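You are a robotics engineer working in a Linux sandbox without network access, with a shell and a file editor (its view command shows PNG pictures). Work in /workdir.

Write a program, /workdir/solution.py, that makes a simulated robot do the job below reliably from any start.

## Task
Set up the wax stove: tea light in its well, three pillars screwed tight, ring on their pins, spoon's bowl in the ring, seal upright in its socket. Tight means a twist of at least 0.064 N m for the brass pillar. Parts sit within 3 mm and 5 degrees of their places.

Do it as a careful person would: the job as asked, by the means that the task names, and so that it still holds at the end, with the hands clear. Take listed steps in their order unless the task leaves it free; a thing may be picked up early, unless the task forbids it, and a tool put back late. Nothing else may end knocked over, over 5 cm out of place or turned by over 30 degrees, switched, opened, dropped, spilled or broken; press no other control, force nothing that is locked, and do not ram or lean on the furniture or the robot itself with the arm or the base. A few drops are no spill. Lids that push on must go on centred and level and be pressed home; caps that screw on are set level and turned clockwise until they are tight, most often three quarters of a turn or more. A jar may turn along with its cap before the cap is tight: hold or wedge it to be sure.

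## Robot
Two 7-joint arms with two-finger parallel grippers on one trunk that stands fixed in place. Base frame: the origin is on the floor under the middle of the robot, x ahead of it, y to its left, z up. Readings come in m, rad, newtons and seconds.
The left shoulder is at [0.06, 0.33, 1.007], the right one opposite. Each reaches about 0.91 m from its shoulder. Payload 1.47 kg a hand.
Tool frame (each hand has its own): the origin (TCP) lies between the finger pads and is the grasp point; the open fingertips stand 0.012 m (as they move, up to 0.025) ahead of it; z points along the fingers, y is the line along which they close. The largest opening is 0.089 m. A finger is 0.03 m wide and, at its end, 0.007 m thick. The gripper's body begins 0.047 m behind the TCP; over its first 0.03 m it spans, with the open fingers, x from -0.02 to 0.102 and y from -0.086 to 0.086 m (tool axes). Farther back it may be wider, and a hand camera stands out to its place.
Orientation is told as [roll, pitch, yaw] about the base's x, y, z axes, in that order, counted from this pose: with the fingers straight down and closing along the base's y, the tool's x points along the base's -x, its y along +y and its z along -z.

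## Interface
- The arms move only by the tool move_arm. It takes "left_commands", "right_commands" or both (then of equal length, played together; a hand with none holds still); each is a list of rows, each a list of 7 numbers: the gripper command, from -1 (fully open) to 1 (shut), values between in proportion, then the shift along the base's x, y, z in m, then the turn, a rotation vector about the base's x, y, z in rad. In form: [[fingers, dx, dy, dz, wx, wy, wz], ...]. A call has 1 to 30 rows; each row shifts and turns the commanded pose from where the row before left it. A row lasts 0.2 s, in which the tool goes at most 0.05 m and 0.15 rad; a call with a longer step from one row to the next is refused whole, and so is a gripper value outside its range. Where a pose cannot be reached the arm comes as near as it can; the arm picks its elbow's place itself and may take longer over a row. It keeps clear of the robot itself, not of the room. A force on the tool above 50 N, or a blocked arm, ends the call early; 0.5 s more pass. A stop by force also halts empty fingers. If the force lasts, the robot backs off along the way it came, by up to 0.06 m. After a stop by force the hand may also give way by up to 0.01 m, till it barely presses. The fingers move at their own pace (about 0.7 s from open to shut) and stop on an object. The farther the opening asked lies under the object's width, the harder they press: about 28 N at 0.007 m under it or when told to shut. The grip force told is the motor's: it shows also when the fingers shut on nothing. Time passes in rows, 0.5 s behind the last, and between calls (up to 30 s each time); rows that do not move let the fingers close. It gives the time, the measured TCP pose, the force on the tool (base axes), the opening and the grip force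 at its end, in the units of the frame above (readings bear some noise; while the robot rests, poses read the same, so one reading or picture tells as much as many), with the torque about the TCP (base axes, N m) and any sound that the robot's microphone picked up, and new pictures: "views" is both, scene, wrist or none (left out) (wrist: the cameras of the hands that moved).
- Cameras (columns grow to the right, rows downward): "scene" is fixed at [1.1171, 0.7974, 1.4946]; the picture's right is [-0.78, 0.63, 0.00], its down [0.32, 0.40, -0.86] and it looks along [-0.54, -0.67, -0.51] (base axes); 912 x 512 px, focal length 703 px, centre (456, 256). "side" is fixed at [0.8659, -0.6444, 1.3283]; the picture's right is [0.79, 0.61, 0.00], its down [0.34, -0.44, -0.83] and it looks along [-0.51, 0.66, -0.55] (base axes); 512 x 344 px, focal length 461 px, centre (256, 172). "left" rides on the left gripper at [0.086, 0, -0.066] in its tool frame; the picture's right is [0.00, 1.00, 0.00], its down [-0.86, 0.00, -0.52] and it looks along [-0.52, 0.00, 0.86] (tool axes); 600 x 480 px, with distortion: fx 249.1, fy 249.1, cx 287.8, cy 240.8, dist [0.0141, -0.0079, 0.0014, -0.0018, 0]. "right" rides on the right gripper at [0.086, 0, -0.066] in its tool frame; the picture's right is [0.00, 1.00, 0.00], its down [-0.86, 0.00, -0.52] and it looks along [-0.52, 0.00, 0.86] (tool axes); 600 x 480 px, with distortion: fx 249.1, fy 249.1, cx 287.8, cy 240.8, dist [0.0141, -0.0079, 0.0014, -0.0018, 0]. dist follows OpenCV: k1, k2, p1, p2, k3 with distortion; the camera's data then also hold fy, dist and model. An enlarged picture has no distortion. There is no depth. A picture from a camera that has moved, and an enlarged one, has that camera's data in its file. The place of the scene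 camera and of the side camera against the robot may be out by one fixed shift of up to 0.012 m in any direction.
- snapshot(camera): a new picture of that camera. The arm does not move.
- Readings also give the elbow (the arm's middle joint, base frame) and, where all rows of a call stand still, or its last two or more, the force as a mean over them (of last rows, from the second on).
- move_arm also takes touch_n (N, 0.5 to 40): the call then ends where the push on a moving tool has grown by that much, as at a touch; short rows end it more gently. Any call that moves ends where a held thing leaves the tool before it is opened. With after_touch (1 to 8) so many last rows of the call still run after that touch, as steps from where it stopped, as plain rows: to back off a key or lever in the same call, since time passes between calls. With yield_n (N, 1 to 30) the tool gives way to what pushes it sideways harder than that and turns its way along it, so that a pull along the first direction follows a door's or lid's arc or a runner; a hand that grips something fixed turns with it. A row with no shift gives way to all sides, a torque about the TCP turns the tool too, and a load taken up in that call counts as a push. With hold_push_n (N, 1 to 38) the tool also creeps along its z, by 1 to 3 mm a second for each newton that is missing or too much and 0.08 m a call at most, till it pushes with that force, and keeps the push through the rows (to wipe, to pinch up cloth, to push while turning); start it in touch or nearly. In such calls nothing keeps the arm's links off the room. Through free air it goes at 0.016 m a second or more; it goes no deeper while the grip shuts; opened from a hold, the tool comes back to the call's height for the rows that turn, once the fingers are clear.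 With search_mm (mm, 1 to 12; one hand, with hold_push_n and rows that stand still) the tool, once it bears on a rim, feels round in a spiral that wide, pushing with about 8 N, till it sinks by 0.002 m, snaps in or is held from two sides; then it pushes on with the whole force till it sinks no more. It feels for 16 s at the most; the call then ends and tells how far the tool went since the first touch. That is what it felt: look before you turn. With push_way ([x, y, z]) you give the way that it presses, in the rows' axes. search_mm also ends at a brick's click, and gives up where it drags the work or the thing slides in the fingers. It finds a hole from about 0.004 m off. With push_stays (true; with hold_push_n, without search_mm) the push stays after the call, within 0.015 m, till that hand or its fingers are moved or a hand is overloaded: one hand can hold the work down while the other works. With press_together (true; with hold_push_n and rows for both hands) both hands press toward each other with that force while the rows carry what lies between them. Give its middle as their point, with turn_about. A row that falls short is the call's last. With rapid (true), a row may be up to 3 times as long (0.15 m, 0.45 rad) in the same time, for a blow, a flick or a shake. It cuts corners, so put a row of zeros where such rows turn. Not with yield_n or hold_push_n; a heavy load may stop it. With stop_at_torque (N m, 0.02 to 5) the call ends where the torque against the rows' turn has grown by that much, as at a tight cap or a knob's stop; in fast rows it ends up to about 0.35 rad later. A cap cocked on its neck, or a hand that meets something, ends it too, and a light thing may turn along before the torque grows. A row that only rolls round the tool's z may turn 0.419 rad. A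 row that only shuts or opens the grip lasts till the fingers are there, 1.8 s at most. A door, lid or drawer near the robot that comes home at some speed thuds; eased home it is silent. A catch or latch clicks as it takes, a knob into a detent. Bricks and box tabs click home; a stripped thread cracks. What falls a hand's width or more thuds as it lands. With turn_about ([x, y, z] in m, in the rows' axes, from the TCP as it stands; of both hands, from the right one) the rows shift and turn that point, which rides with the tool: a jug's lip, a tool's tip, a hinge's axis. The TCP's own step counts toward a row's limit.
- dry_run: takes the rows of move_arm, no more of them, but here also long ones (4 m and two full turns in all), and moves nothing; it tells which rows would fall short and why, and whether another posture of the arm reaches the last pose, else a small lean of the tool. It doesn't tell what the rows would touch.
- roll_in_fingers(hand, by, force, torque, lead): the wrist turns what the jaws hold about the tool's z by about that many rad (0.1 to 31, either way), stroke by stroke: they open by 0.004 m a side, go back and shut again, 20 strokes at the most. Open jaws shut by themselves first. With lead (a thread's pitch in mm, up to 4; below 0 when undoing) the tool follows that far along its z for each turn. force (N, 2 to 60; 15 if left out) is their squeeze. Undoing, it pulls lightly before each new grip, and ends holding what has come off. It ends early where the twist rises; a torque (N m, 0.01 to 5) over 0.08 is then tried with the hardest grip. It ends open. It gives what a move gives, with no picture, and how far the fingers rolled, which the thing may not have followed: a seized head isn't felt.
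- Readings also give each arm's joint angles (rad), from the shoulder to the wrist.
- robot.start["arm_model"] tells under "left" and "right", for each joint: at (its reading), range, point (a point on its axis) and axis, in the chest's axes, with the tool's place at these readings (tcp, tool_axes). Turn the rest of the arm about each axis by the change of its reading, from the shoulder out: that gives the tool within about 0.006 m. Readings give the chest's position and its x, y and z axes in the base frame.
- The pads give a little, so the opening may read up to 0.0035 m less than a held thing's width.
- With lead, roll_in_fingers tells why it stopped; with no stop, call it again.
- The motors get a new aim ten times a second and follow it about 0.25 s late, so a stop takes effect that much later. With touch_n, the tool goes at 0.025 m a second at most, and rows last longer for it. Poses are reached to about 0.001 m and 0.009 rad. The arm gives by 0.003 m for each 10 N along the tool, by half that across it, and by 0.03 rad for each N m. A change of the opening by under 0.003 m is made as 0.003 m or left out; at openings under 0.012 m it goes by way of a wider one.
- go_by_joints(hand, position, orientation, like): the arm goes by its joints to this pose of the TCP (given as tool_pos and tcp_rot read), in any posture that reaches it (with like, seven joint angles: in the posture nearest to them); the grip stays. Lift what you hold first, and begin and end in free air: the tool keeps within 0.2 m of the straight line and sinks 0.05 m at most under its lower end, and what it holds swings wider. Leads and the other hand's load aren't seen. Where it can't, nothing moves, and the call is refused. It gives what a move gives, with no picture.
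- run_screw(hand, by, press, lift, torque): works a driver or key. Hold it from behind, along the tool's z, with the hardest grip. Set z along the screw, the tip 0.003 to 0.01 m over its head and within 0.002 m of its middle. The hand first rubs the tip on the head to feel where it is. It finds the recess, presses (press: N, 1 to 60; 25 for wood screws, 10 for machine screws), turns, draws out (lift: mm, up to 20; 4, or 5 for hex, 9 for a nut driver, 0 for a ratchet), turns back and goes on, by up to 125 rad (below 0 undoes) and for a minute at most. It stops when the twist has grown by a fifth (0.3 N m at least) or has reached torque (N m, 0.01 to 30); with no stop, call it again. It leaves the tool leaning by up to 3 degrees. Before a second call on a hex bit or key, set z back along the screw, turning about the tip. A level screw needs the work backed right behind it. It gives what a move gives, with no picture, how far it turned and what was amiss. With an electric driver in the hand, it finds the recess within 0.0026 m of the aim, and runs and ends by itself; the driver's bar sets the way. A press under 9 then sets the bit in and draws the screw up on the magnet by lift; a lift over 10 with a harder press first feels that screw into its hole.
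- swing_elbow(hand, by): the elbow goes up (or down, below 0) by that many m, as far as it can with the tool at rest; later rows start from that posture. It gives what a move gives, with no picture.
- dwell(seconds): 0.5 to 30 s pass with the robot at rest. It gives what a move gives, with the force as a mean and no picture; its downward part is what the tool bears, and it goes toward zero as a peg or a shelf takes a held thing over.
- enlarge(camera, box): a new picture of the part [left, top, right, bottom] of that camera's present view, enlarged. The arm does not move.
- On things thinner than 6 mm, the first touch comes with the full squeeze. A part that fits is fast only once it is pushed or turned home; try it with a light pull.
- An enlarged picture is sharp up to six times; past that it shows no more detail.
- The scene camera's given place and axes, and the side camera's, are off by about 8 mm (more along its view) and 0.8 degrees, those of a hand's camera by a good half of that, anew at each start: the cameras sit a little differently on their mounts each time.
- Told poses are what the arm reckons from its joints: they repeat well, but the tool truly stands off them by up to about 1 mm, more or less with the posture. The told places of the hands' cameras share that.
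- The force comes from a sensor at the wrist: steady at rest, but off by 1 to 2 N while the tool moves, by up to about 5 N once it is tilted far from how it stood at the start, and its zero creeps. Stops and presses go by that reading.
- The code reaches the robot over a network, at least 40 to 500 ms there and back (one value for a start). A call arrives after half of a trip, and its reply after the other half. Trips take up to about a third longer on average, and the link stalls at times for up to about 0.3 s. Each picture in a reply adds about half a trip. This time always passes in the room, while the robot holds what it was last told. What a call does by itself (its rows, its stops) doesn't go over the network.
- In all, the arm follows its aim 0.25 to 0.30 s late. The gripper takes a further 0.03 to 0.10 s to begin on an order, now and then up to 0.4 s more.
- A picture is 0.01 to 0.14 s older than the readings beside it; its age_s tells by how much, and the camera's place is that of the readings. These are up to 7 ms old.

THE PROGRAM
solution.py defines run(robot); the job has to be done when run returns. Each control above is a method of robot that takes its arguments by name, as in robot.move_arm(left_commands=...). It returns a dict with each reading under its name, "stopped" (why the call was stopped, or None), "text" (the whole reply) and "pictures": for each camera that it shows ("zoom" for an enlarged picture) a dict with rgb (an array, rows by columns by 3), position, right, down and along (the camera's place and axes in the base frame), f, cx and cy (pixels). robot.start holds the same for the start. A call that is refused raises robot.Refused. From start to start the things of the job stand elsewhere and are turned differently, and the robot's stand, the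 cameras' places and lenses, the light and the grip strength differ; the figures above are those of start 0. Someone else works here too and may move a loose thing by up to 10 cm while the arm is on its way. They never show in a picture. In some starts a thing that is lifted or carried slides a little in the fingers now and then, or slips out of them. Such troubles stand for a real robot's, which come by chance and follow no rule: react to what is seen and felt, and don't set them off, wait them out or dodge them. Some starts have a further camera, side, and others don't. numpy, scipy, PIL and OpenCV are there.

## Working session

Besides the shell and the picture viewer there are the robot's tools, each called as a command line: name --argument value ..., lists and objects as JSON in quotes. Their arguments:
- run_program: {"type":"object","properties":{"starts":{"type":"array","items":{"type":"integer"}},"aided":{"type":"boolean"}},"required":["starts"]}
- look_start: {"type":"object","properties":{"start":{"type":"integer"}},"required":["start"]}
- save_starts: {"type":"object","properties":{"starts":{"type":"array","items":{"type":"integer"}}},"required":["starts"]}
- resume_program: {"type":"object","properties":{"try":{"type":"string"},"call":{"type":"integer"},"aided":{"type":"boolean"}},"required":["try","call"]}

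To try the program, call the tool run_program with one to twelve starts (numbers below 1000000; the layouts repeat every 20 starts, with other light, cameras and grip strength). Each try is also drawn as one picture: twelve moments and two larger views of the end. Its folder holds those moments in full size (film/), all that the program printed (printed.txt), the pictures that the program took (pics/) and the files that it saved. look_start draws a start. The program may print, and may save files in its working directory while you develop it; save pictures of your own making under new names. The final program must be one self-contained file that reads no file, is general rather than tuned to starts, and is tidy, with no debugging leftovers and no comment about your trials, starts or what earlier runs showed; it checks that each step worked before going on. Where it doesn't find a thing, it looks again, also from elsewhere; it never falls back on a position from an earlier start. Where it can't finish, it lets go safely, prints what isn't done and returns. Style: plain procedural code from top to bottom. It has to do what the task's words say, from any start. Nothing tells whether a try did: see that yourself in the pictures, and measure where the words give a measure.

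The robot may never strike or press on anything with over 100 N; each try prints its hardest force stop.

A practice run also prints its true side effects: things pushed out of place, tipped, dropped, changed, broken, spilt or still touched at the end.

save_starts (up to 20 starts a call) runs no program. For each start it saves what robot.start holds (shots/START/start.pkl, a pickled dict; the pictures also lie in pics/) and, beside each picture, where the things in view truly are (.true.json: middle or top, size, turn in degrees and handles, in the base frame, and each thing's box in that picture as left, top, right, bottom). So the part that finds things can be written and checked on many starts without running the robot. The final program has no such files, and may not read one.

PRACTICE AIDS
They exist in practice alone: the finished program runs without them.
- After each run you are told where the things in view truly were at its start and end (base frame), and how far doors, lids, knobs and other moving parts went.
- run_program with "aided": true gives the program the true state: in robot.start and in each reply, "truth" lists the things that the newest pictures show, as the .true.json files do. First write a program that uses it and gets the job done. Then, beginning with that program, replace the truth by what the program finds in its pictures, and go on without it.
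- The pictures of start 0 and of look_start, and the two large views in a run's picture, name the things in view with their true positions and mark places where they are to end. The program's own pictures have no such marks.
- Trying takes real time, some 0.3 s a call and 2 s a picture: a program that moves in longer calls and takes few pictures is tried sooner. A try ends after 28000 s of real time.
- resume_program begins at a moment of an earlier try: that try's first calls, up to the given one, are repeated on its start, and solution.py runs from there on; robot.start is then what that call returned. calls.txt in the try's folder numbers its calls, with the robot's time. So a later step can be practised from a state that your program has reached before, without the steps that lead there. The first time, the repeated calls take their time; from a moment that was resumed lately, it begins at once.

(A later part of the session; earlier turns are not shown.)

```bash
cd /workdir && cat src/a_head.py src/b_parts.py src/c_arm.py
```

```text
"""Sets up the wax stove: tea light, three pillars, ring, spoon and seal.

Poses are 4 x 4 matrices in the robot's base frame. Lengths are in metres, except
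where a table of a part's shape is marked as millimetres.
"""
from itertools import product
from types import SimpleNamespace

import cv2
import numpy as np
from scipy.optimize import least_squares
from scipy.spatial.transform import Rotation

MM = 0.001
X, Y, Z = np.eye(3)
inv = np.linalg.inv
norm = np.linalg.norm


class Unfinished(Exception):
    """The job cannot go on; the text says why."""


class Setback(Exception):
    """A step did not work, and may be begun again; the text says what was seen or felt."""


# ---------------------------------------------------------------- geometry

def unit(v):
    return v / (norm(v, axis=-1, keepdims=True) + 1e-12)


def turn(v):
    return Rotation.from_rotvec(v).as_matrix()


def rotvec(R):
    return Rotation.from_matrix(R).as_rotvec()


def frame(place=(0, 0, 0), axes=np.eye(3)):
    T = np.eye(4)
    T[:3, :3], T[:3, 3] = axes, place
    return T


def spin(angle):
    return frame(axes=turn(angle * Z))


def nudge(x):
    return frame(x[:3], turn(x[3:]))


def apply(T, points):
    return np.asarray(points) @ T[:3, :3].T + T[:3, 3]


def raised(T, by):
    return frame(by * Z) @ T


def heading(v):
    return np.arctan2(v[1], v[0])


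def angle_between(a, b):
    return np.arctan2(norm(np.cross(a, b)), a @ b)


def swing(a, b):
    """The shortest rotation vector that takes direction a to direction b."""
    return unit(np.cross(a, b)) * angle_between(a, b)


def circle(count, span=2 * np.pi):
    return np.arange(count) * span / count


def polar(radius, angle, height=0.0):
    return np.array([radius * np.cos(angle), radius * np.sin(angle), height])


def lathe(profile, at=(0, 0, 0), count=48):
    """Points of a turned shape about z, from (radius, height) pairs in millimetres."""
    return np.array([polar(r, a, h) for r, h in profile for a in circle(count)]) * MM + at


def rod(profile, height, count=24):
    """Points of a turned shape about a line along x, from (radius, x) pairs in millimetres."""
    return lathe(profile, count=count)[:, [2, 0, 1]] + height * MM * Z


def block(xs, ys, zs):
    """Points of a box, from coordinates in millimetres."""
    return np.array([[x, y, z] for x in xs for y in ys for z in zs]) * MM


# ---------------------------------------------------------------- the parts

THIRDS = np.radians([90, 210, 330])
WELL = np.array([-42 * MM, 0, 0])
SOCKET = np.array([58 * MM, 0, 0])
STUDS = [WELL + polar(29 * MM, a) for a in THIRDS]
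CUP = np.array([-56, -49, 0]) * MM
HOOP = np.array([53, 33, 0]) * MM
SLAB_HEIGHT = 22 * MM
WELL_DEPTH = 5 * MM
SOCKET_DEPTH = 10 * MM
STUD_HEIGHT = 8 * MM
PILLAR_HEIGHT = 50.5 * MM
RING_HEIGHT = 7 * MM


def piece(points, channel=None, sign=0, kind="solid", lip=0):
    """A convex piece of a part, inside which sign * channel is higher than around it.

    Solid pieces together make the part's silhouette. A "face" is a flat mark on the
    part's top, a "bore" a hole of which the near edge shows, and a "top" a flat top
    of which the far edges show. A lip, so many millimetres wide, shows a second edge.
    """
    return SimpleNamespace(points=points, channel=channel, sign=sign, kind=kind, lip=lip * MM)


SHAPES = {
    "base": [piece(lathe([(21.24, 0)], WELL), "yellow", 1, "face"),
             piece(lathe([(14.63, 0)], SOCKET), "yellow", 1, "face"),
             piece(block((-100.1, 100.1), (-50.1, 50.1), (0,)), "marble", 1, "top")]
    + [piece(lathe([(2.45, 0), (2.45, 6.76), (1.44, 8)], at, 24), "yellow", 1) for at in STUDS],
    "tea light": [piece(lathe([(19.1, 0), (19.1, 16)]), lip=1.2), piece(lathe([(19.1, 16)]), kind="face", lip=1.2)],
    "pillar": [piece(lathe([(5.9, 0), (5.9, 50.5)]), "yellow", 1),
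               piece(lathe([(2.55, 50.5), (2.55, 54), (1.4, 56.6)], count=24), "yellow", 1)],
    "ring": [piece(lathe([(38.9, 0), (38.9, 7)], count=96), "yellow", 1),
             piece(lathe([(16.65, 7)]), "yellow", -1, "bore")]
    + [piece(lathe([(2.96, 7)], polar(29 * MM, a), 24), "light", -1, "face") for a in THIRDS],
    "spoon": [piece(lathe([(20.93, 0), (20.93, 1.7)]), "red", 1),
              piece(lathe([(14.97, 1.7)]), "red", 1, "face"),
              piece(block((19, 48), (-3.57, 3.57), (0.4, 1.6)), "red", 1),
              piece(rod([(4.44, 46.3), (5.85, 51.1), (6.24, 101.1), (2.86, 106)], 3.1), "light", -1),
              piece(lathe([(15.8 * np.cos(a), 1.7 - 14.8 * np.sin(a))
                           for a in np.linspace(0.1, 1.5, 7)], count=24), "red", 1)],
    "seal": [piece(lathe([(12.3, 0), (12.3, 11.2), (7, 14)]), "yellow", 1),
             piece(lathe([(7.1, 21), (7.7, 26), (7.7, 28), (6.05, 33)], count=24), "light", -1),
             piece(lathe([(6.05, 33), (6.5, 40), (7.9, 48)], count=24), "light", -1),
             piece(lathe([(7.9, 48), (10.3, 56), (11.85, 62), (11.85, 68), (11.7, 74),
                          (8.7, 79), (4, 84)], count=32), "light", -1)],
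    "tray": [piece(block((-90, 90), (-80, 80), [16]), kind="face"),
             piece(block((-86, 86), (-76, 76), [16]), kind="face")],
}


def mark(channel, contrast, inside, outside):
    """Pairs of points on and beside a part, between which a channel differs by about so much."""
    return SimpleNamespace(channel=channel, contrast=contrast, inside=inside, outside=outside)


def round_mark(channel, contrast, inside, outside, heights, at=(0, 0, 0), count=8):
    return mark(channel, contrast, *(lathe([(r, h) for h in heights], at, count)
                                     for r in (inside, outside)))


def border(x, y, z):
    """Points along the four sides of a level rectangle, from its half sizes in millimetres."""
    return np.vstack([block((-x, x), (-30, 0, 30), (z,)), block((-70, -25, 25, 70), (-y, y), (z,))])


# The first mark of each part is a round one; the search begins with that alone.
MARKS = {
    "base": [round_mark("marble", -0.3, 7, 23, [0], SOCKET),
             mark("marble", 0.25, border(92, 42, 0), border(112, 62, -10)),
             round_mark("marble", -0.3, 18, 30, [0], WELL)],
    "tea light": [round_mark("marble", 0.3, 14, 26, [16]),
                  round_mark("marble", 0.3, 6, 23, [16], count=12)],
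    "pillar": [round_mark("yellow", 0.35, 0, 11, [25]),
               round_mark("yellow", 0.35, 0, 10, [5, 15, 35, 46], count=6),
               mark("yellow", 0.35, block([0], [0], (1, 51)), block([0], [0], (-15, 67)))],
    "ring": [round_mark("yellow", 0.35, 34, 46, [7]),
             round_mark("yellow", 0.35, 22, 11, [7]),
             mark("light", -0.4, *(np.array([polar(r, a, 7) for a in THIRDS]) * MM for r in (29, 22)))],
    "spoon": [round_mark("red", 0.25, 15, 27, [1]),
              mark("light", -0.4, block((56, 70, 84, 98), (0, 0), (3,)),
                   block((56, 70, 84, 98), (-12, 12), (3,))),
              mark("red", 0.25, block((28, 40), (0, 0), (1,)), block((28, 40), (-10, 10), (1,)))],
    "seal": [round_mark("yellow", 0.35, 8, 19, [8]),
             round_mark("light", -0.4, 0, 13, [25, 40]),
             round_mark("light", -0.4, 5, 18, [60, 72])],
    "tray": [round_mark("red", 0.1, 0, 12, [16], (-88 * MM, -78 * MM, 0)),
             mark("red", 0.1, border(88, 78, 16), border(100, 90, 10)),
             mark("red", 0.1, border(88, 78, 16), border(74, 64, 10))],
    "fittings": [round_mark("red", 0.1, 19.5, 32, [26], CUP),
                 round_mark("red", 0.1, 15.5, 0, [14], HOOP)],
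}

STANDING = [np.eye(3)]
LYING = [turn(a * Z) @ turn(np.pi / 2 * Y) for a in circle(48)]
ATTITUDES = {
    "base": [turn(a * Z) for a in circle(120)],
    "tea light": STANDING,
    "pillar": STANDING + LYING,
    "ring": [turn(a * Z) for a in circle(24, 2 * np.pi / 3)],
    "spoon": [turn(a * Z) @ turn(b * Y) for a in circle(72) for b in (-0.3, -0.1, 0.1, 0.3)],
    "seal": STANDING + LYING,
    "tray": [turn(a * Z) for a in circle(180)],
}


def disc(radius, height):
    return lathe([(r, height) for r in np.linspace(0, radius, 5)], count=32)


def upstand(radius, heights, at=(0, 0, 0), count=12):
    return lathe([(radius, h) for h in heights], at, count)


# Points all over each thing, for keeping the hand clear of it.
BODIES = {
    "slab": block(np.arange(-100, 101, 2.5), np.arange(-50, 51, 2.5), [0]),
    "studs": np.vstack([upstand(2.5, (4, 8), at) for at in STUDS]),
    "tea light": np.vstack([disc(19.1, 16), upstand(19.1, (0, 8), count=32)]),
    "pillar": np.vstack([upstand(6, np.arange(0, 51, 5)), upstand(2, [56.6])]),
    "ring": lathe(product((17, 24, 31, 39), (0, 7))),
    "spoon": np.vstack([disc(21, 1.7), disc(8, -13), block(range(21, 47, 4), (-3.6, 3.6), [1.6]),
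                        rod([(6, x) for x in range(46, 107, 4)], 3.1, 8)]),
    "seal": upstand(12.3, range(0, 85, 4), count=16),
    "tray floor": block(np.arange(-85, 86, 2.5), np.arange(-75, 76, 2.5), [8]),
    "tray": np.vstack([block((-90, -86, 86, 90), range(-80, 81, 4), (10, 16)),
                       block(range(-90, 91, 4), (-80, -76, 76, 80), (10, 16))]),
    "fittings": np.vstack([lathe(product((17, 22), (14, 20, 26)), CUP, 32),
                           lathe(product((13, 17.5), [15]), HOOP, 32),
                           block((-21, -16), range(-59, -38, 4), (14, 20, 26)),
                           block((-65, -59, -21, -15), range(-10, 67, 4), (14, 20))]),
}


def hold(point, width, leans, beyonds, along=None, aside=0, cost=0, drop=0):
    """A way to take a part, in millimetres: the fingers close on a point with their tips beyond it.

    They close from any side, or across the axis `along`. The tool leans about the line
    along which they close, and has the point by `aside` toward the lower edge of its fingers.
    Where the fingertips come to rest before the part does, it is let go by `drop` too high.
    """
    return SimpleNamespace(point=np.array(point) * MM, width=width * MM, along=along, cost=cost,
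                           leans=sorted({s * a for a in leans for s in (-1, 1)}),
                           beyonds=np.array(beyonds) * MM, aside=aside * MM, drop=drop * MM)


SCREW_HOLD = 45 * MM
HOLDS = {
    "tea light": [hold(12 * Z, 38, (0, 0.25), (5, 2), aside=7)],
    "pillar": [hold(45 * Z, 11.8, [0], [24.9]), hold(40 * Z, 11.8, (0.3, 0.6), [12], cost=3)],
    "ring": [hold(3.5 * Z, 77.6, (0, 0.2), [2.5])],
    "spoon": [hold((x, 0, 3.1), 12, (0, 0.25, 0.5), (7, 4, 2.5), X, cost=(x - 64) / 25)
              for x in (64, 78, 92, 104)]
    + [hold(0.85 * Z, 41.8, [0], [4], X, aside=5, cost=8, drop=3.2)],
    "seal": [hold(67 * Z, 23.7, (0, 0.3, 0.6), [14])],
}
HOLDS_LYING = {
    "pillar": [hold(h * Z, 11.8, (0.45, 0.6, 0.8, 1.0), (3, 1.5), Z, 11, (40 - h) / 10) for h in (40, 28)],
    "seal": [hold(66 * Z, 23.7, (0.45, 0.6, 0.8, 1.0), (7, 4), Z, 8)],
}
# ---------------------------------------------------------------- the arms

SIDE = {"left": 1, "right": -1}
OTHER = {"left": "right", "right": "left"}
DOWN = np.diag([-1.0, 1.0, -1.0])
OPEN = 0.089
WRIST_BACK, WRIST_ASIDE = 0.247, 0.076
FULL_STRETCH = 0.645
CRUISE = 0.115


def call(job, control, **arguments):
    reply = getattr(job.robot, control)(**arguments)
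    if "left_tool_pos" in reply:
        job.now, job.settled = reply, control == "dwell"
    return reply


def settle(job):
    if not job.settled:
        call(job, "dwell", seconds=0.5)


def tool(job, hand):
    axes = Rotation.from_euler("xyz", job.now[hand + "_tcp_rot"]).as_matrix() @ DOWN
    return frame(job.now[hand + "_tool_pos"], axes)


def gap(job, hand):
    return job.now[hand + "_finger_gap"]


def fingertip(opening):
    """How far the fingertips stand ahead of the TCP; the fingers swing on a linkage."""
    return np.sqrt(0.055 ** 2 - (opening / 2 - 0.009) ** 2) - 0.030


def hand_boxes(opening):
    """The low and high corners of boxes round the half of the hand at y > 0, in the tool frame."""
    half, tip = opening / 2 / MM, fingertip(opening) / MM
    return np.array([[(-15, half, tip - 15), (15, half + 8, tip)],
                     [(-15, half, tip - 38), (15, half + 13, tip - 15)],
                     [(-20, half, -47), (20, half + 26, tip - 36)],
                     [(-20, 0, -77), (102, 86, -47)],
                     [(-55, 0, -260), (110, 86, -77)]]) * MM


def hand_corners(opening):
    corners = np.array([c for box in hand_boxes(opening) for c in product(*box.T)])
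    return np.vstack([corners, corners * [1, -1, 1]])


def bearing(job, hand, place):
    return heading(place - job.shoulder[hand])


def stretch(job, hand, T):
    """The distance from shoulder to wrist that a tool pose needs."""
    way = T[:3, 3] - WRIST_BACK * T[:3, 2] - job.shoulder[hand]
    along = way @ T[:3, 2]
    return np.hypot(norm(way - along * T[:3, 2]) - WRIST_ASIDE, along)


def lean_and_twist(job, hand, T, near=np.pi):
    """A tool pose's lean from the plumb line, and its twist.

    The twist is the tool's yaw counted from the bearing of the shoulder, in the way
    that the last joint turns; that joint's stops lie near 0 and 2 pi.
    """
    lean = swing(-Z, T[:3, 2])
    upright = turn(-lean) @ T[:3, :3] @ DOWN
    twist = SIDE[hand] * (heading(upright[:, 0]) - bearing(job, hand, T[:3, 3]))
    return lean, (twist - near + np.pi) % (2 * np.pi) + near - np.pi


def posed(job, hand, place, twist, lean=(0, 0, 0)):
    yaw = bearing(job, hand, place) + SIDE[hand] * twist
    return frame(place, turn(lean) @ turn(yaw * Z) @ DOWN)


def eased(job, hand, T, pivot):
    """The pose, leaned outward about the pivot as far as it takes to bring it within reach."""
    axis = unit(np.cross(T[:3, 3] - job.shoulder[hand], Z))
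    for angle in np.arange(0, 0.9, 0.03):
        leaned = frame(pivot, turn(angle * axis)) @ frame(-pivot) @ T
        if stretch(job, hand, leaned) < FULL_STRETCH - 4 * MM:
            break
    return leaned


def overhead(job, hand, T, points):
    """The pose above T at which the tool's points are higher than all things on the table."""
    above = raised(T, max(0, job.table + CRUISE - apply(T, points)[:, 2].min()))
    return eased(job, hand, above, above[:3, 3])


def path(job, hand, start, goal, twists, step=0.045, angle=0.14):
    """Poses along a straight line. The twists at its ends are taken nearest to the given ones."""
    lean0, twist0 = lean_and_twist(job, hand, start, twists[0])
    lean1, twist1 = lean_and_twist(job, hand, goal, twists[1])
    yaw0 = bearing(job, hand, start[:3, 3]) + SIDE[hand] * twist0
    yaw1 = bearing(job, hand, goal[:3, 3]) + SIDE[hand] * twist1
    way = goal[:3, 3] - start[:3, 3]
    count = int(max(norm(way) / step, (abs(yaw1 - yaw0) + norm(lean1 - lean0)) / angle)) + 1
    return [frame(start[:3, 3] + s * way,
                  turn(lean0 + s * (lean1 - lean0)) @ turn((yaw0 + s * (yaw1 - yaw0)) * Z) @ DOWN)
            for s in np.linspace(0, 1, count + 1)]


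def rows_along(job, hand, poses):
    return [[job.grip[hand], *map(float, np.r_[b[:3, 3] - a[:3, 3], rotvec(b[:3, :3] @ a[:3, :3].T)])]
            for a, b in zip(poses, poses[1:])]


def twist_now(job, hand):
    return lean_and_twist(job, hand, tool(job, hand), job.now[hand + "_joint angles"][6] + np.pi)[1]


def play(job, hand, rows, **options):
    """Plays the rows, and tells why they were stopped. A part that is lost on the way is a setback."""
    for first in range(0, len(rows), 30):
        reply = call(job, "move_arm", **{hand + "_commands": rows[first:first + 30]}, **options)
        if job.load[hand] and gap(job, hand) < job.load[hand].width - 5 * MM:
            name, job.load[hand] = job.load[hand].name, None
            job.loose[name].insert(0, frame(np.r_[tool(job, hand)[:2, 3], job.table]))
            raise Setback(f"the {name} left the fingers")
        if reply["stopped"]:
            return reply["stopped"]
    return None


def move(job, hand, goal, step=0.045, unwind=False, **options):
    """Goes straight to the goal; with unwind, the long way round if the last joint needs that."""
    twist = twist_now(job, hand)
    poses = path(job, hand, tool(job, hand), goal, (twist, np.pi if unwind else twist), step)
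    return play(job, hand, rows_along(job, hand, poses), **options)


def carried_points(job, hand):
    load = job.load[hand]
    corners = hand_corners(gap(job, hand))
    return np.vstack([corners, apply(load.held, BODIES[load.name])]) if load else corners


def rise(job, hand):
    start = tool(job, hand)
    above = overhead(job, hand, start, carried_points(job, hand))
    if above[2, 3] > start[2, 3] + 3 * MM:
        move(job, hand, above, 0.03)


def travel(job, hand, goal):
    """Takes the tool to the pose above the goal, over all things on the table."""
    rise(job, hand)
    points = carried_points(job, hand)
    start, end = tool(job, hand), overhead(job, hand, goal, points)
    way = path(job, hand, start, end, (twist_now(job, hand), np.pi))
    dip = job.table + CRUISE - min(apply(T, points)[:, 2].min() for T in way)
    if dip > 8 * MM:
        move(job, hand, raised(start, dip))
        end = raised(end, dip)
    stopped = move(job, hand, end, 0.035 if job.load[hand] else 0.048, unwind=True)
    if stopped:
        raise Setback(f"the {hand} arm was stopped on its way: {stopped}")


def park(job, hand):
    if hand not in job.parked:
        travel(job, hand, posed(job, hand, np.array([0.33, 0.42 * SIDE[hand], job.table + 0.32]), 1.5))
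        job.parked.add(hand)


def take_turn(job, hand):
    park(job, OTHER[hand])
    job.parked.discard(hand)


def set_fingers(job, hand, opening):
    job.grip[hand] = float(np.clip(1 - 2 * opening / OPEN, -1, 1))
    play(job, hand, [[job.grip[hand], 0, 0, 0, 0, 0, 0]])


def trim(job, hand, goal, point, within):
    """Takes out the arm's own sticking, till a point on the tool is at its goal."""
    for _ in range(3):
        settle(job)
        miss = apply(goal, point) - apply(tool(job, hand), point)
        if norm(miss[:2]) < within and abs(miss[2]) < 2 * within:
            return
        play(job, hand, [[job.grip[hand], *np.clip(0.6 * miss, -0.003, 0.003).tolist(), 0, 0, 0]])
    settle(job)
```

```bash
cd /workdir && cat src/d_cam.py src/e_find.py
```

```text
# ---------------------------------------------------------------- pictures

LENS = frame([0.086, 0, -0.066], turn(-0.5436 * Y) @ turn(np.pi / 2 * Z))
LEAST_FALL = {"marble": 0.08, "yellow": 0.08, "red": 0.03, "light": 0.06}
LEAST_CHANGE = 0.035


def channels(rgb):
    """Maps in which the materials stand out, whatever the brightness."""
    smooth = cv2.GaussianBlur(rgb.astype(np.float32), (0, 0), 0.9)
    red, green, blue = np.moveaxis(smooth, 2, 0)
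    r, g, b = np.log(red + 8), np.log(green + 8), np.log(blue + 8)
    return {"colour": smooth, "yellow": g - b, "red": r - g, "light": (r + g + b) / 3,
            "marble": (1.5 * blue - 0.5 * red) / (np.percentile(green, 90) + 1)}


def look(job, hand, point, radius):
    """An enlarged picture of a ball round the point, from where the hand is."""
    settle(job)
    lens = job.lens[hand]
    height, width = lens["rgb"].shape[:2]
    x, y, z = apply(inv(tool(job, hand) @ LENS @ job.mount[hand]), point)
    z = max(z, 0.03)
    half = np.array([width, height]) * np.clip(lens["f"] * radius / z / height, 1 / 12, 0.5)
    middle = np.clip(np.array([x, y]) / z * lens["f"] + [lens["cx"], lens["cy"]],
                     half, [width, height] - half)
    box = [int(round(v)) for v in (*(middle - half), *(middle + half))]
    picture = call(job, "enlarge", camera=hand, box=box)["pictures"]["zoom"]
    axes = np.array([picture["right"], picture["down"], picture["along"]]).T
    wrist = frame(job.now[hand + "_tool_pos"], turn(rotvec(axes)) @ LENS[:3, :3].T)
    view = SimpleNamespace(wrist=wrist, pose=wrist @ LENS @ job.mount[hand], f=picture["f"],
                           centre=np.array([picture["cx"], picture["cy"]]) - 0.5,
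                           maps=channels(picture["rgb"]))
    blank_fingers(view, gap(job, hand))
    return view


def blank_fingers(view, opening):
    for points in finger_shapes(opening):
        corners = hull(view, apply(view.wrist, points))[1].round().astype(np.int32)
        for image in view.maps.values():
            cv2.fillConvexPoly(image, corners, [np.nan] * 3)


def finger_shapes(opening):
    """Convex outlines of the fingers, their links and the gripper's body, in the tool frame."""
    half, tip = opening / 2 / MM, fingertip(opening) / MM
    shapes = [block((-30, 30), (-60, 60), (-47, -80))]
    for side in (-1, 1):
        shapes.append(np.vstack([
            block((-15, 15), (side * half, side * (half + 7)), (tip,)),
            block((-15, 15), (side * half, side * (half + 12)), (tip - 38,))]))
        shapes.append(np.vstack([
            block((-19, 19), (side * (half + 3), side * (half + 24)), (tip - 36, tip - 60)),
            block((-19, 19), (side * 10, side * 48), (-60,))]))
    return shapes


def project(view, points):
    seen = (points - view.pose[:3, 3]) @ view.pose[:3, :3]
    return seen[..., :2] / np.maximum(seen[..., 2:], MM) * view.f + view.centre


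def sample(image, pixels):
    """The image's values at rows of pixels; not a number where it shows nothing."""
    pixels = np.clip(pixels, -9, 9999).astype(np.float32)
    return np.vstack([cv2.remap(image, pixels[first:first + 30000], None, cv2.INTER_LINEAR,
                                borderValue=[np.nan] * 3) for first in range(0, len(pixels), 30000)])


def hull(view, points):
    """The corners of a convex shape's outline: their indices, and their pixels."""
    pixels = project(view, points)
    corners = cv2.convexHull(pixels.astype(np.float32), returnPoints=False)[:, 0]
    return corners, pixels[corners]


def covered(view, points, pixels, margin):
    corners = hull(view, points)[1]
    outward = unit((np.roll(corners, -1, 0) - corners)[:, ::-1] * [1, -1])
    return (pixels @ outward.T - (corners * outward).sum(1) < margin).all(1)


def outline(view, points):
    """Evenly spread points on a convex shape's outline, and its outward normals in the picture."""
    corners, pixels = hull(view, points)
    sides = np.roll(pixels, -1, 0) - pixels
    ends = np.r_[0, np.cumsum(norm(sides, axis=1) + 1e-6)]
    count = int(np.clip(ends[-1] / 5, 12, 100))
    marks = (np.arange(count) + 0.5) * ends[-1] / count
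    side = np.searchsorted(ends, marks) - 1
    share = ((marks - ends[side]) / np.diff(ends)[side])[:, None]
    spots = points[corners[side]] * (1 - share) + points[np.roll(corners, -1)[side]] * share
    return spots, unit(sides[side][:, ::-1] * [1, -1])


def visible_outlines(view, shape, T, hidden):
    """For each piece of a shape at pose T, the points of its outline that the view can show."""
    eye = view.pose[:3, 3]
    placed = [apply(T, part.points) for part in shape]
    for part, points in zip(shape, placed):
        spots, normals = outline(view, points)
        pixels = project(view, spots)
        keep = np.ones(len(spots), bool)
        if part.kind == "solid":
            for other, other_points in zip(shape, placed):
                if other is not part and other.kind == "solid":
                    keep &= ~covered(view, other_points, pixels + normals, 0.5)
        else:
            keep &= (eye - spots) @ T[:3, 2] > 0.15 * norm(eye - spots, axis=1)
        if part.kind == "bore":
            keep &= ((spots - points.mean(0)) * (eye - spots)).sum(1) > 0
        if part.kind == "top":
            share = apply(inv(T), spots)[:, :2] / part.points.max(0)[:2]
            beyond = share * apply(inv(T), eye)[:2] / part.points.max(0)[:2]
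            keep &= ((abs(share) > 0.999) & (beyond < 1)).any(1) & (abs(share).min(1) < 0.8)
        for other_points in hidden:
            keep &= ~covered(view, other_points, pixels, 2.0)
        if keep.any():
            yield part, spots[keep], normals[keep]


def pixel_size(view, spots):
    return max(np.median(apply(inv(view.pose), spots)[:, 2]), 0.03) / view.f


def edge_profiles(view, part, spots, normals, steps):
    """Across an outline: how fast the colour changes, and how much that is like the piece's edge."""
    across = project(view, spots)[:, None] + normals[:, None] * steps[:, None]
    along = (normals[:, ::-1] * [1, -1])[:, None]
    colour = np.mean([sample(view.maps["colour"], across + s * along) for s in (-2, 0, 2)], 0)
    change = norm(colour[:, 3:-1] - colour[:, 1:-3], axis=2)
    strength = change / (norm(colour[:, 2:-2], axis=2) + 40) / LEAST_CHANGE
    if part.channel:
        values = part.sign * sample(view.maps[part.channel], across)
        strength = np.minimum(strength, (values[:, :-4] - values[:, 4:]) / LEAST_FALL[part.channel])
    return change, strength


def find_edges(view, part, spots, normals, reach):
    """Searches across an outline for the piece's edge: its offsets, where found, where in view."""
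    size = pixel_size(view, spots)
    half = int((reach + part.lip) / size) + 2
    steps = np.arange(-half - 3, half + 4.0)
    change, strength = edge_profiles(view, part, spots, normals, steps)
    shown = np.isfinite(strength[:, half - 1:half + 4]).all(1)
    before, at, after = change[:, :-2], change[:, 1:-1], change[:, 2:]
    peaks = (at >= before) & (at > after) & (strength[:, 1:-1] > 1)
    strength = np.where(peaks, strength[:, 1:-1], 0)
    for step in range(2, int(part.lip / size) + 1):
        strength[:, :-step] *= ~peaks[:, step:]
    merit = strength / (strength + 1.5) * (1 - 0.6 * (steps[3:-3] / half) ** 2)
    best = np.arange(len(spots)), merit.argmax(1)
    bend = np.minimum(before[best] - 2 * at[best] + after[best], -1e-9)
    offset = steps[3:-3][best[1]] + 0.5 * (before[best] - after[best]) / bend
    return offset * size, shown & (merit[best] > 0), shown


def fit(views, shape, T, spread, reaches, basis=None, hidden=()):
    """Moves a shape from pose T till its outlines lie on the edges in the views.

    spread is how far it may plausibly shift and turn along the axes of basis (its own
    frame if none is given); each outline may also seem a little too wide or too narrow.
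    Gives the pose and the share of the outlines that is matched.
    """
    basis = T if basis is None else basis
    local, x, matched = inv(basis) @ T, np.zeros(6), 0.0
    for reach in np.array(reaches) * MM:
        slopes, offsets, blurs, total = [], [], [], 0
        for view in views:
            for part, spots, normals in visible_outlines(view, shape, T, list(hidden)):
                offset, found, shown = find_edges(view, part, spots, normals, reach)
                seen = apply(inv(view.pose), spots)
                push = np.c_[normals, -(normals * seen[:, :2] / seen[:, 2:]).sum(1)]
                push = push @ view.pose[:3, :3].T @ basis[:3, :3]
                arm = apply(inv(basis), spots) - x[:3]
                slopes.append(np.c_[push, np.cross(arm, push)][found])
                offsets.append(offset[found])
                blurs.append(np.hypot(0.35 * MM, pixel_size(view, spots)))
                total += shown.sum()
        counts = list(map(len, offsets))
        if sum(counts) < 12:
            return T, 0.0
        J = np.c_[np.vstack(slopes), np.repeat(np.eye(len(counts)), counts, 0)]
        r, blur, step = np.concatenate(offsets), np.repeat(blurs, counts), np.zeros(J.shape[1])
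        prior = np.r_[spread, 0.6 * np.array(blurs)] ** -2.0
        pull = prior * np.r_[x, np.zeros(len(counts))]
        for share in (1, 0.5, 0.3, 0.2, 0.2):
            softness = np.maximum(share * reach, 0.4 * blur)
            weight = 0.3 / (1 + ((r - J @ step) / softness) ** 2) / np.maximum(blur, 0.5 * reach) ** 2
            step = np.linalg.solve((J.T * weight) @ J + np.diag(prior), (J.T * weight) @ r - pull)
        x = np.r_[x[:3] + step[:3], rotvec(turn(step[3:6]) @ turn(x[3:]))]
        T = basis @ nudge(x) @ local
        matched = (abs(r - J[:, :6] @ step[:6]) < np.maximum(blur, 0.4 * reach)).sum() / total
    return T, matched


# ---------------------------------------------------------------- finding things

COUNT = {"base": 1, "tray": 2, "tea light": 1, "pillar": 3, "ring": 1, "spoon": 1, "seal": 1}
ZONES = np.array([(0.55, 0.0), (0.55, 0.25), (0.53, -0.24), (0.5, 0.48), (0.5, -0.48),
                  (0.72, 0.16), (0.72, -0.16)])
LEAST_RATING = {"base": 0.2, "tray": 0.3}
MATCHED = 0.5


def likeness(views, m, places, axes):
    """How well the views show a mark of a part at each of the places and axes; 1 is best."""
    pairs = []
    for view in views:
        into_view = view.pose[:3, :3].T
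        origins = ((places - view.pose[:3, 3]) @ into_view.T).astype(np.float32)[:, None]
        turned = (into_view @ axes).astype(np.float32)
        values = []
        for points in (m.inside, m.outside):
            seen = origins + (turned @ points.T.astype(np.float32)).swapaxes(-1, -2)
            pixels = seen[..., :2] / np.maximum(seen[..., 2:], MM) * view.f + view.centre
            values.append(sample(view.maps[m.channel], pixels))
        pairs.append(np.clip((values[0] - values[1]) / m.contrast, -1, 1))
    pairs = np.hstack(pairs)
    return np.nansum(pairs, 1) / np.maximum(np.isfinite(pairs).sum(1), 0.7 * pairs.shape[1])


def candidates(views, name, spot, radius, heights):
    """Rough poses of a part whose first mark lies near the spot at one of the heights, best first."""
    first, *others = MARKS[name]
    middle = first.inside.mean(0)
    steps = np.arange(-radius, radius, 3 * MM)
    places = np.stack(np.meshgrid(spot[0] + steps, spot[1] + steps, heights), -1).reshape(-1, 3)
    scores = likeness(views, first, places - middle, np.eye(3))
    best = np.argsort(-scores)[:1000]
    axes = np.tile(ATTITUDES[name], (len(best), 1, 1))
    places, scores = (np.repeat(a[best], len(ATTITUDES[name]), 0) for a in (places, scores))
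    for m in others:
        scores = scores + likeness(views, m, places - axes @ middle, axes)
        best = np.argsort(-scores)[:20000]
        places, axes, scores = places[best], axes[best], scores[best]
    found = []
    while len(found) < 3 + 2 * COUNT[name] and len(scores) and scores[0] > 0.35 * len(MARKS[name]):
        found.append(frame(places[0] - axes[0] @ middle, axes[0]))
        rest = norm(places - places[0], axis=1) > 12 * MM
        places, axes, scores = places[rest], axes[rest], scores[rest]
    return found


def lying(T):
    return T[2, 2] < 0.5


def middle_of(name, T):
    return apply(T, SHAPES[name][0].points.mean(0))


def centre_of(name, T):
    return apply(T, (BODIES[name].min(0) + BODIES[name].max(0)) / 2)


def solids(name, T):
    return [apply(T, part.points) for part in SHAPES[name] if part.kind == "solid"]


def on_the_stove(job, but=None):
    return [points for name, T in job.done if T is not but for points in solids(name, job.base @ T)]


def still_loose(job, name):
    return COUNT[name] - sum(other == name for other, _ in job.done)


def fit_loose(job, views, name, T, reaches=(6, 4, 3, 2, 1.5, 1.2)):
    """Fits a part that rests by itself; tall things can only stand plumb."""
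    plumb = name in ("pillar", "seal") and not lying(T)
    tilt = 0.004 if plumb else 0.02 if name in ("base", "tray") else 0.15
    spread = [0.01, 0.01, 0.001 if name == "tray" else 0.01, tilt, tilt, 0.15]
    hidden = [] if name == "base" else on_the_stove(job)
    return fit(views, SHAPES[name], T, spread, reaches, frame(middle_of(name, T)), hidden)


def detect(job, views, name, spot, radius):
    """The poses near the spot at which the views show a part that is not yet in its place."""
    rests = {"tray": [16], "base": range(4, 46, 6)}.get(name, range(5, 52, 6))
    rated, found = [], []
    for T in candidates(views, name, spot, radius, job.table + np.array(rests) * MM):
        T, matched = fit_loose(job, views, name, T)
        alike = np.mean([likeness(views, m, T[None, :3, 3], T[:3, :3]) for m in MARKS[name]])
        rated.append((matched * alike, T))
    for rating, T in sorted(rated, key=lambda r: -r[0]):
        apart = min([norm(middle_of(name, T) - middle_of(name, U)) for U in found], default=1)
        if rating > LEAST_RATING.get(name, 0.42) and apart > (0.15 if name == "tray" else 0.022):
            found.append(T)
    return found[:still_loose(job, name)]


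def view_from(job, hand, point, radius, twist, distance, pitch=0.0):
    """Brings the hand's camera to bear on a point, and takes a picture."""
    axes = posed(job, hand, point, twist)[:3, :3] @ turn(pitch * Y)
    for away in distance + np.arange(0, 0.2, 0.02):
        T = eased(job, hand, frame(point - axes @ apply(LENS, away * Z), axes), point)
        if apply(T, carried_points(job, hand))[:, 2].min() > job.table + CRUISE:
            break
    travel(job, hand, T)
    return look(job, hand, point, radius)


def two_views(job, hand, point, radius, twists):
    take_turn(job, hand)
    if gap(job, hand) < 0.08:
        rise(job, hand)
        set_fingers(job, hand, OPEN)
    order = sorted(twists, key=lambda t: abs(t - twist_now(job, hand)))
    return [view_from(job, hand, point, radius, t, 0.14 + radius) for t in order]


def nearer_hand(spot):
    return "left" if spot[1] > 0 else "right"


def survey(job, hand, spot, radius, twists, with_trays=False):
    """Looks at a part of the table from two sides, and notes anew what lies there."""
    views = two_views(job, hand, np.r_[spot[:2], job.table + 0.02], radius, twists)
    fresh = {}
    for name, poses in job.loose.items():
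        fresh[name] = detect(job, views, name, spot, radius) if still_loose(job, name) else []
        unseen = [T for T in poses if all(norm(T[:3, 3] - U[:3, 3]) > 0.02 for U in fresh[name])]
        poses[:] = (fresh[name] + unseen)[:still_loose(job, name)]
    for T in detect(job, views, "tray", spot, radius) if with_trays else []:
        job.fixed += [("tray", T), ("tray floor", T)]
        for U in (T, T @ spin(np.pi)):
            if np.mean([likeness(views, m, U[None, :3, 3], U[:3, :3]) for m in MARKS["fittings"]]) > 0.3:
                job.fixed.append(("fittings", U))
    return views, fresh


def search_plan(job, last_seen):
    """Where to look, how wide and from which sides: at the last places first, then all over."""
    aside = 0.9 * (job.setbacks % 3)
    for spot in last_seen:
        yield spot, 0.16, (1.0 + aside, 2.7 + aside)
    for twists in ((0.6, 2.4), (3.6, 5.4)):
        for spot in sorted(ZONES, key=lambda z: norm(z - last_seen[0][:2]) if last_seen else 0):
            yield spot, 0.22, twists


def find(job, name):
    """Gives the views that show a loose part, and the poses of all of that kind in them."""
    for spot, radius, twists in search_plan(job, [centre_of(name, T) for T in job.loose[name]]):
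        views, fresh = survey(job, nearer_hand(spot), spot, radius, twists)
        if fresh[name]:
            return views, fresh[name]
    raise Unfinished(f"the {name} is nowhere to be seen")


def find_base(job, hand):
    last_seen = [] if job.base is None else [job.base[:3, 3]]
    for spot, radius, twists in search_plan(job, last_seen):
        views = two_views(job, hand, np.r_[spot[:2], job.table + 0.02], radius, twists)
        found = detect(job, views, "base", spot, radius + 0.06)
        if found:
            job.base = found[0]
            return
    raise Unfinished("the stove's base is nowhere to be seen")


def calibrate(job, hand):
    """Finds how the camera sits on its mount, from views of the base; tells whether that worked."""
    take_turn(job, hand)
    sights, spread = [], [0.02] * 3 + [0.03] * 3
    for twist, pitch, distance in ((0.6, -0.35, 0.22), (0.6, 0.15, 0.22), (1.7, 0, 0.2),
                                   (2.9, 0.35, 0.22), (2.9, -0.2, 0.22)):
        view = view_from(job, hand, job.base[:3, 3], 0.115, twist, distance, pitch)
        T, _ = fit([view], SHAPES["base"][:3], job.base, spread, (14, 10, 7, 5, 3, 2))
        T, matched = fit([view], SHAPES["base"], T, spread, (2, 1, 0.6, 0.5))
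        if matched > MATCHED:
            sights.append((view.wrist @ LENS, inv(view.pose) @ T))

    def misses(x):
        errors = [inv(job.base @ nudge(x[6:])) @ camera @ nudge(x[:6]) @ seen for camera, seen in sights]
        return np.concatenate([np.r_[e[:3, 3], 0.2 * rotvec(e[:3, :3])] for e in errors]) / MM

    if len(sights) < 4:
        return False
    solution = least_squares(misses, np.zeros(12), x_scale=MM, loss="cauchy", f_scale=0.3)
    if solution.fun.std() > 0.6:
        return False
    job.mount[hand], job.base = nudge(solution.x[:6]), job.base @ nudge(solution.x[6:])
    job.table = apply(job.base, block((-90, 90), (-40, 40), [0]))[:, 2].min() - SLAB_HEIGHT
    return True


def get_bearings(job):
    """Finds the base, calibrates both hand cameras on it, and takes stock of the table."""
    for hand, zone in (("right", ZONES[2]), ("left", ZONES[1])):
        for attempt in range(4):
            if attempt or job.base is None:
                find_base(job, hand)
            if calibrate(job, hand):
                break
        else:
            raise Unfinished(f"the {hand} camera's views of the base do not agree")
        survey(job, hand, zone + [0, job.base[1, 3]], 0.22, (0.6, 2.4), with_trays=True)
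```

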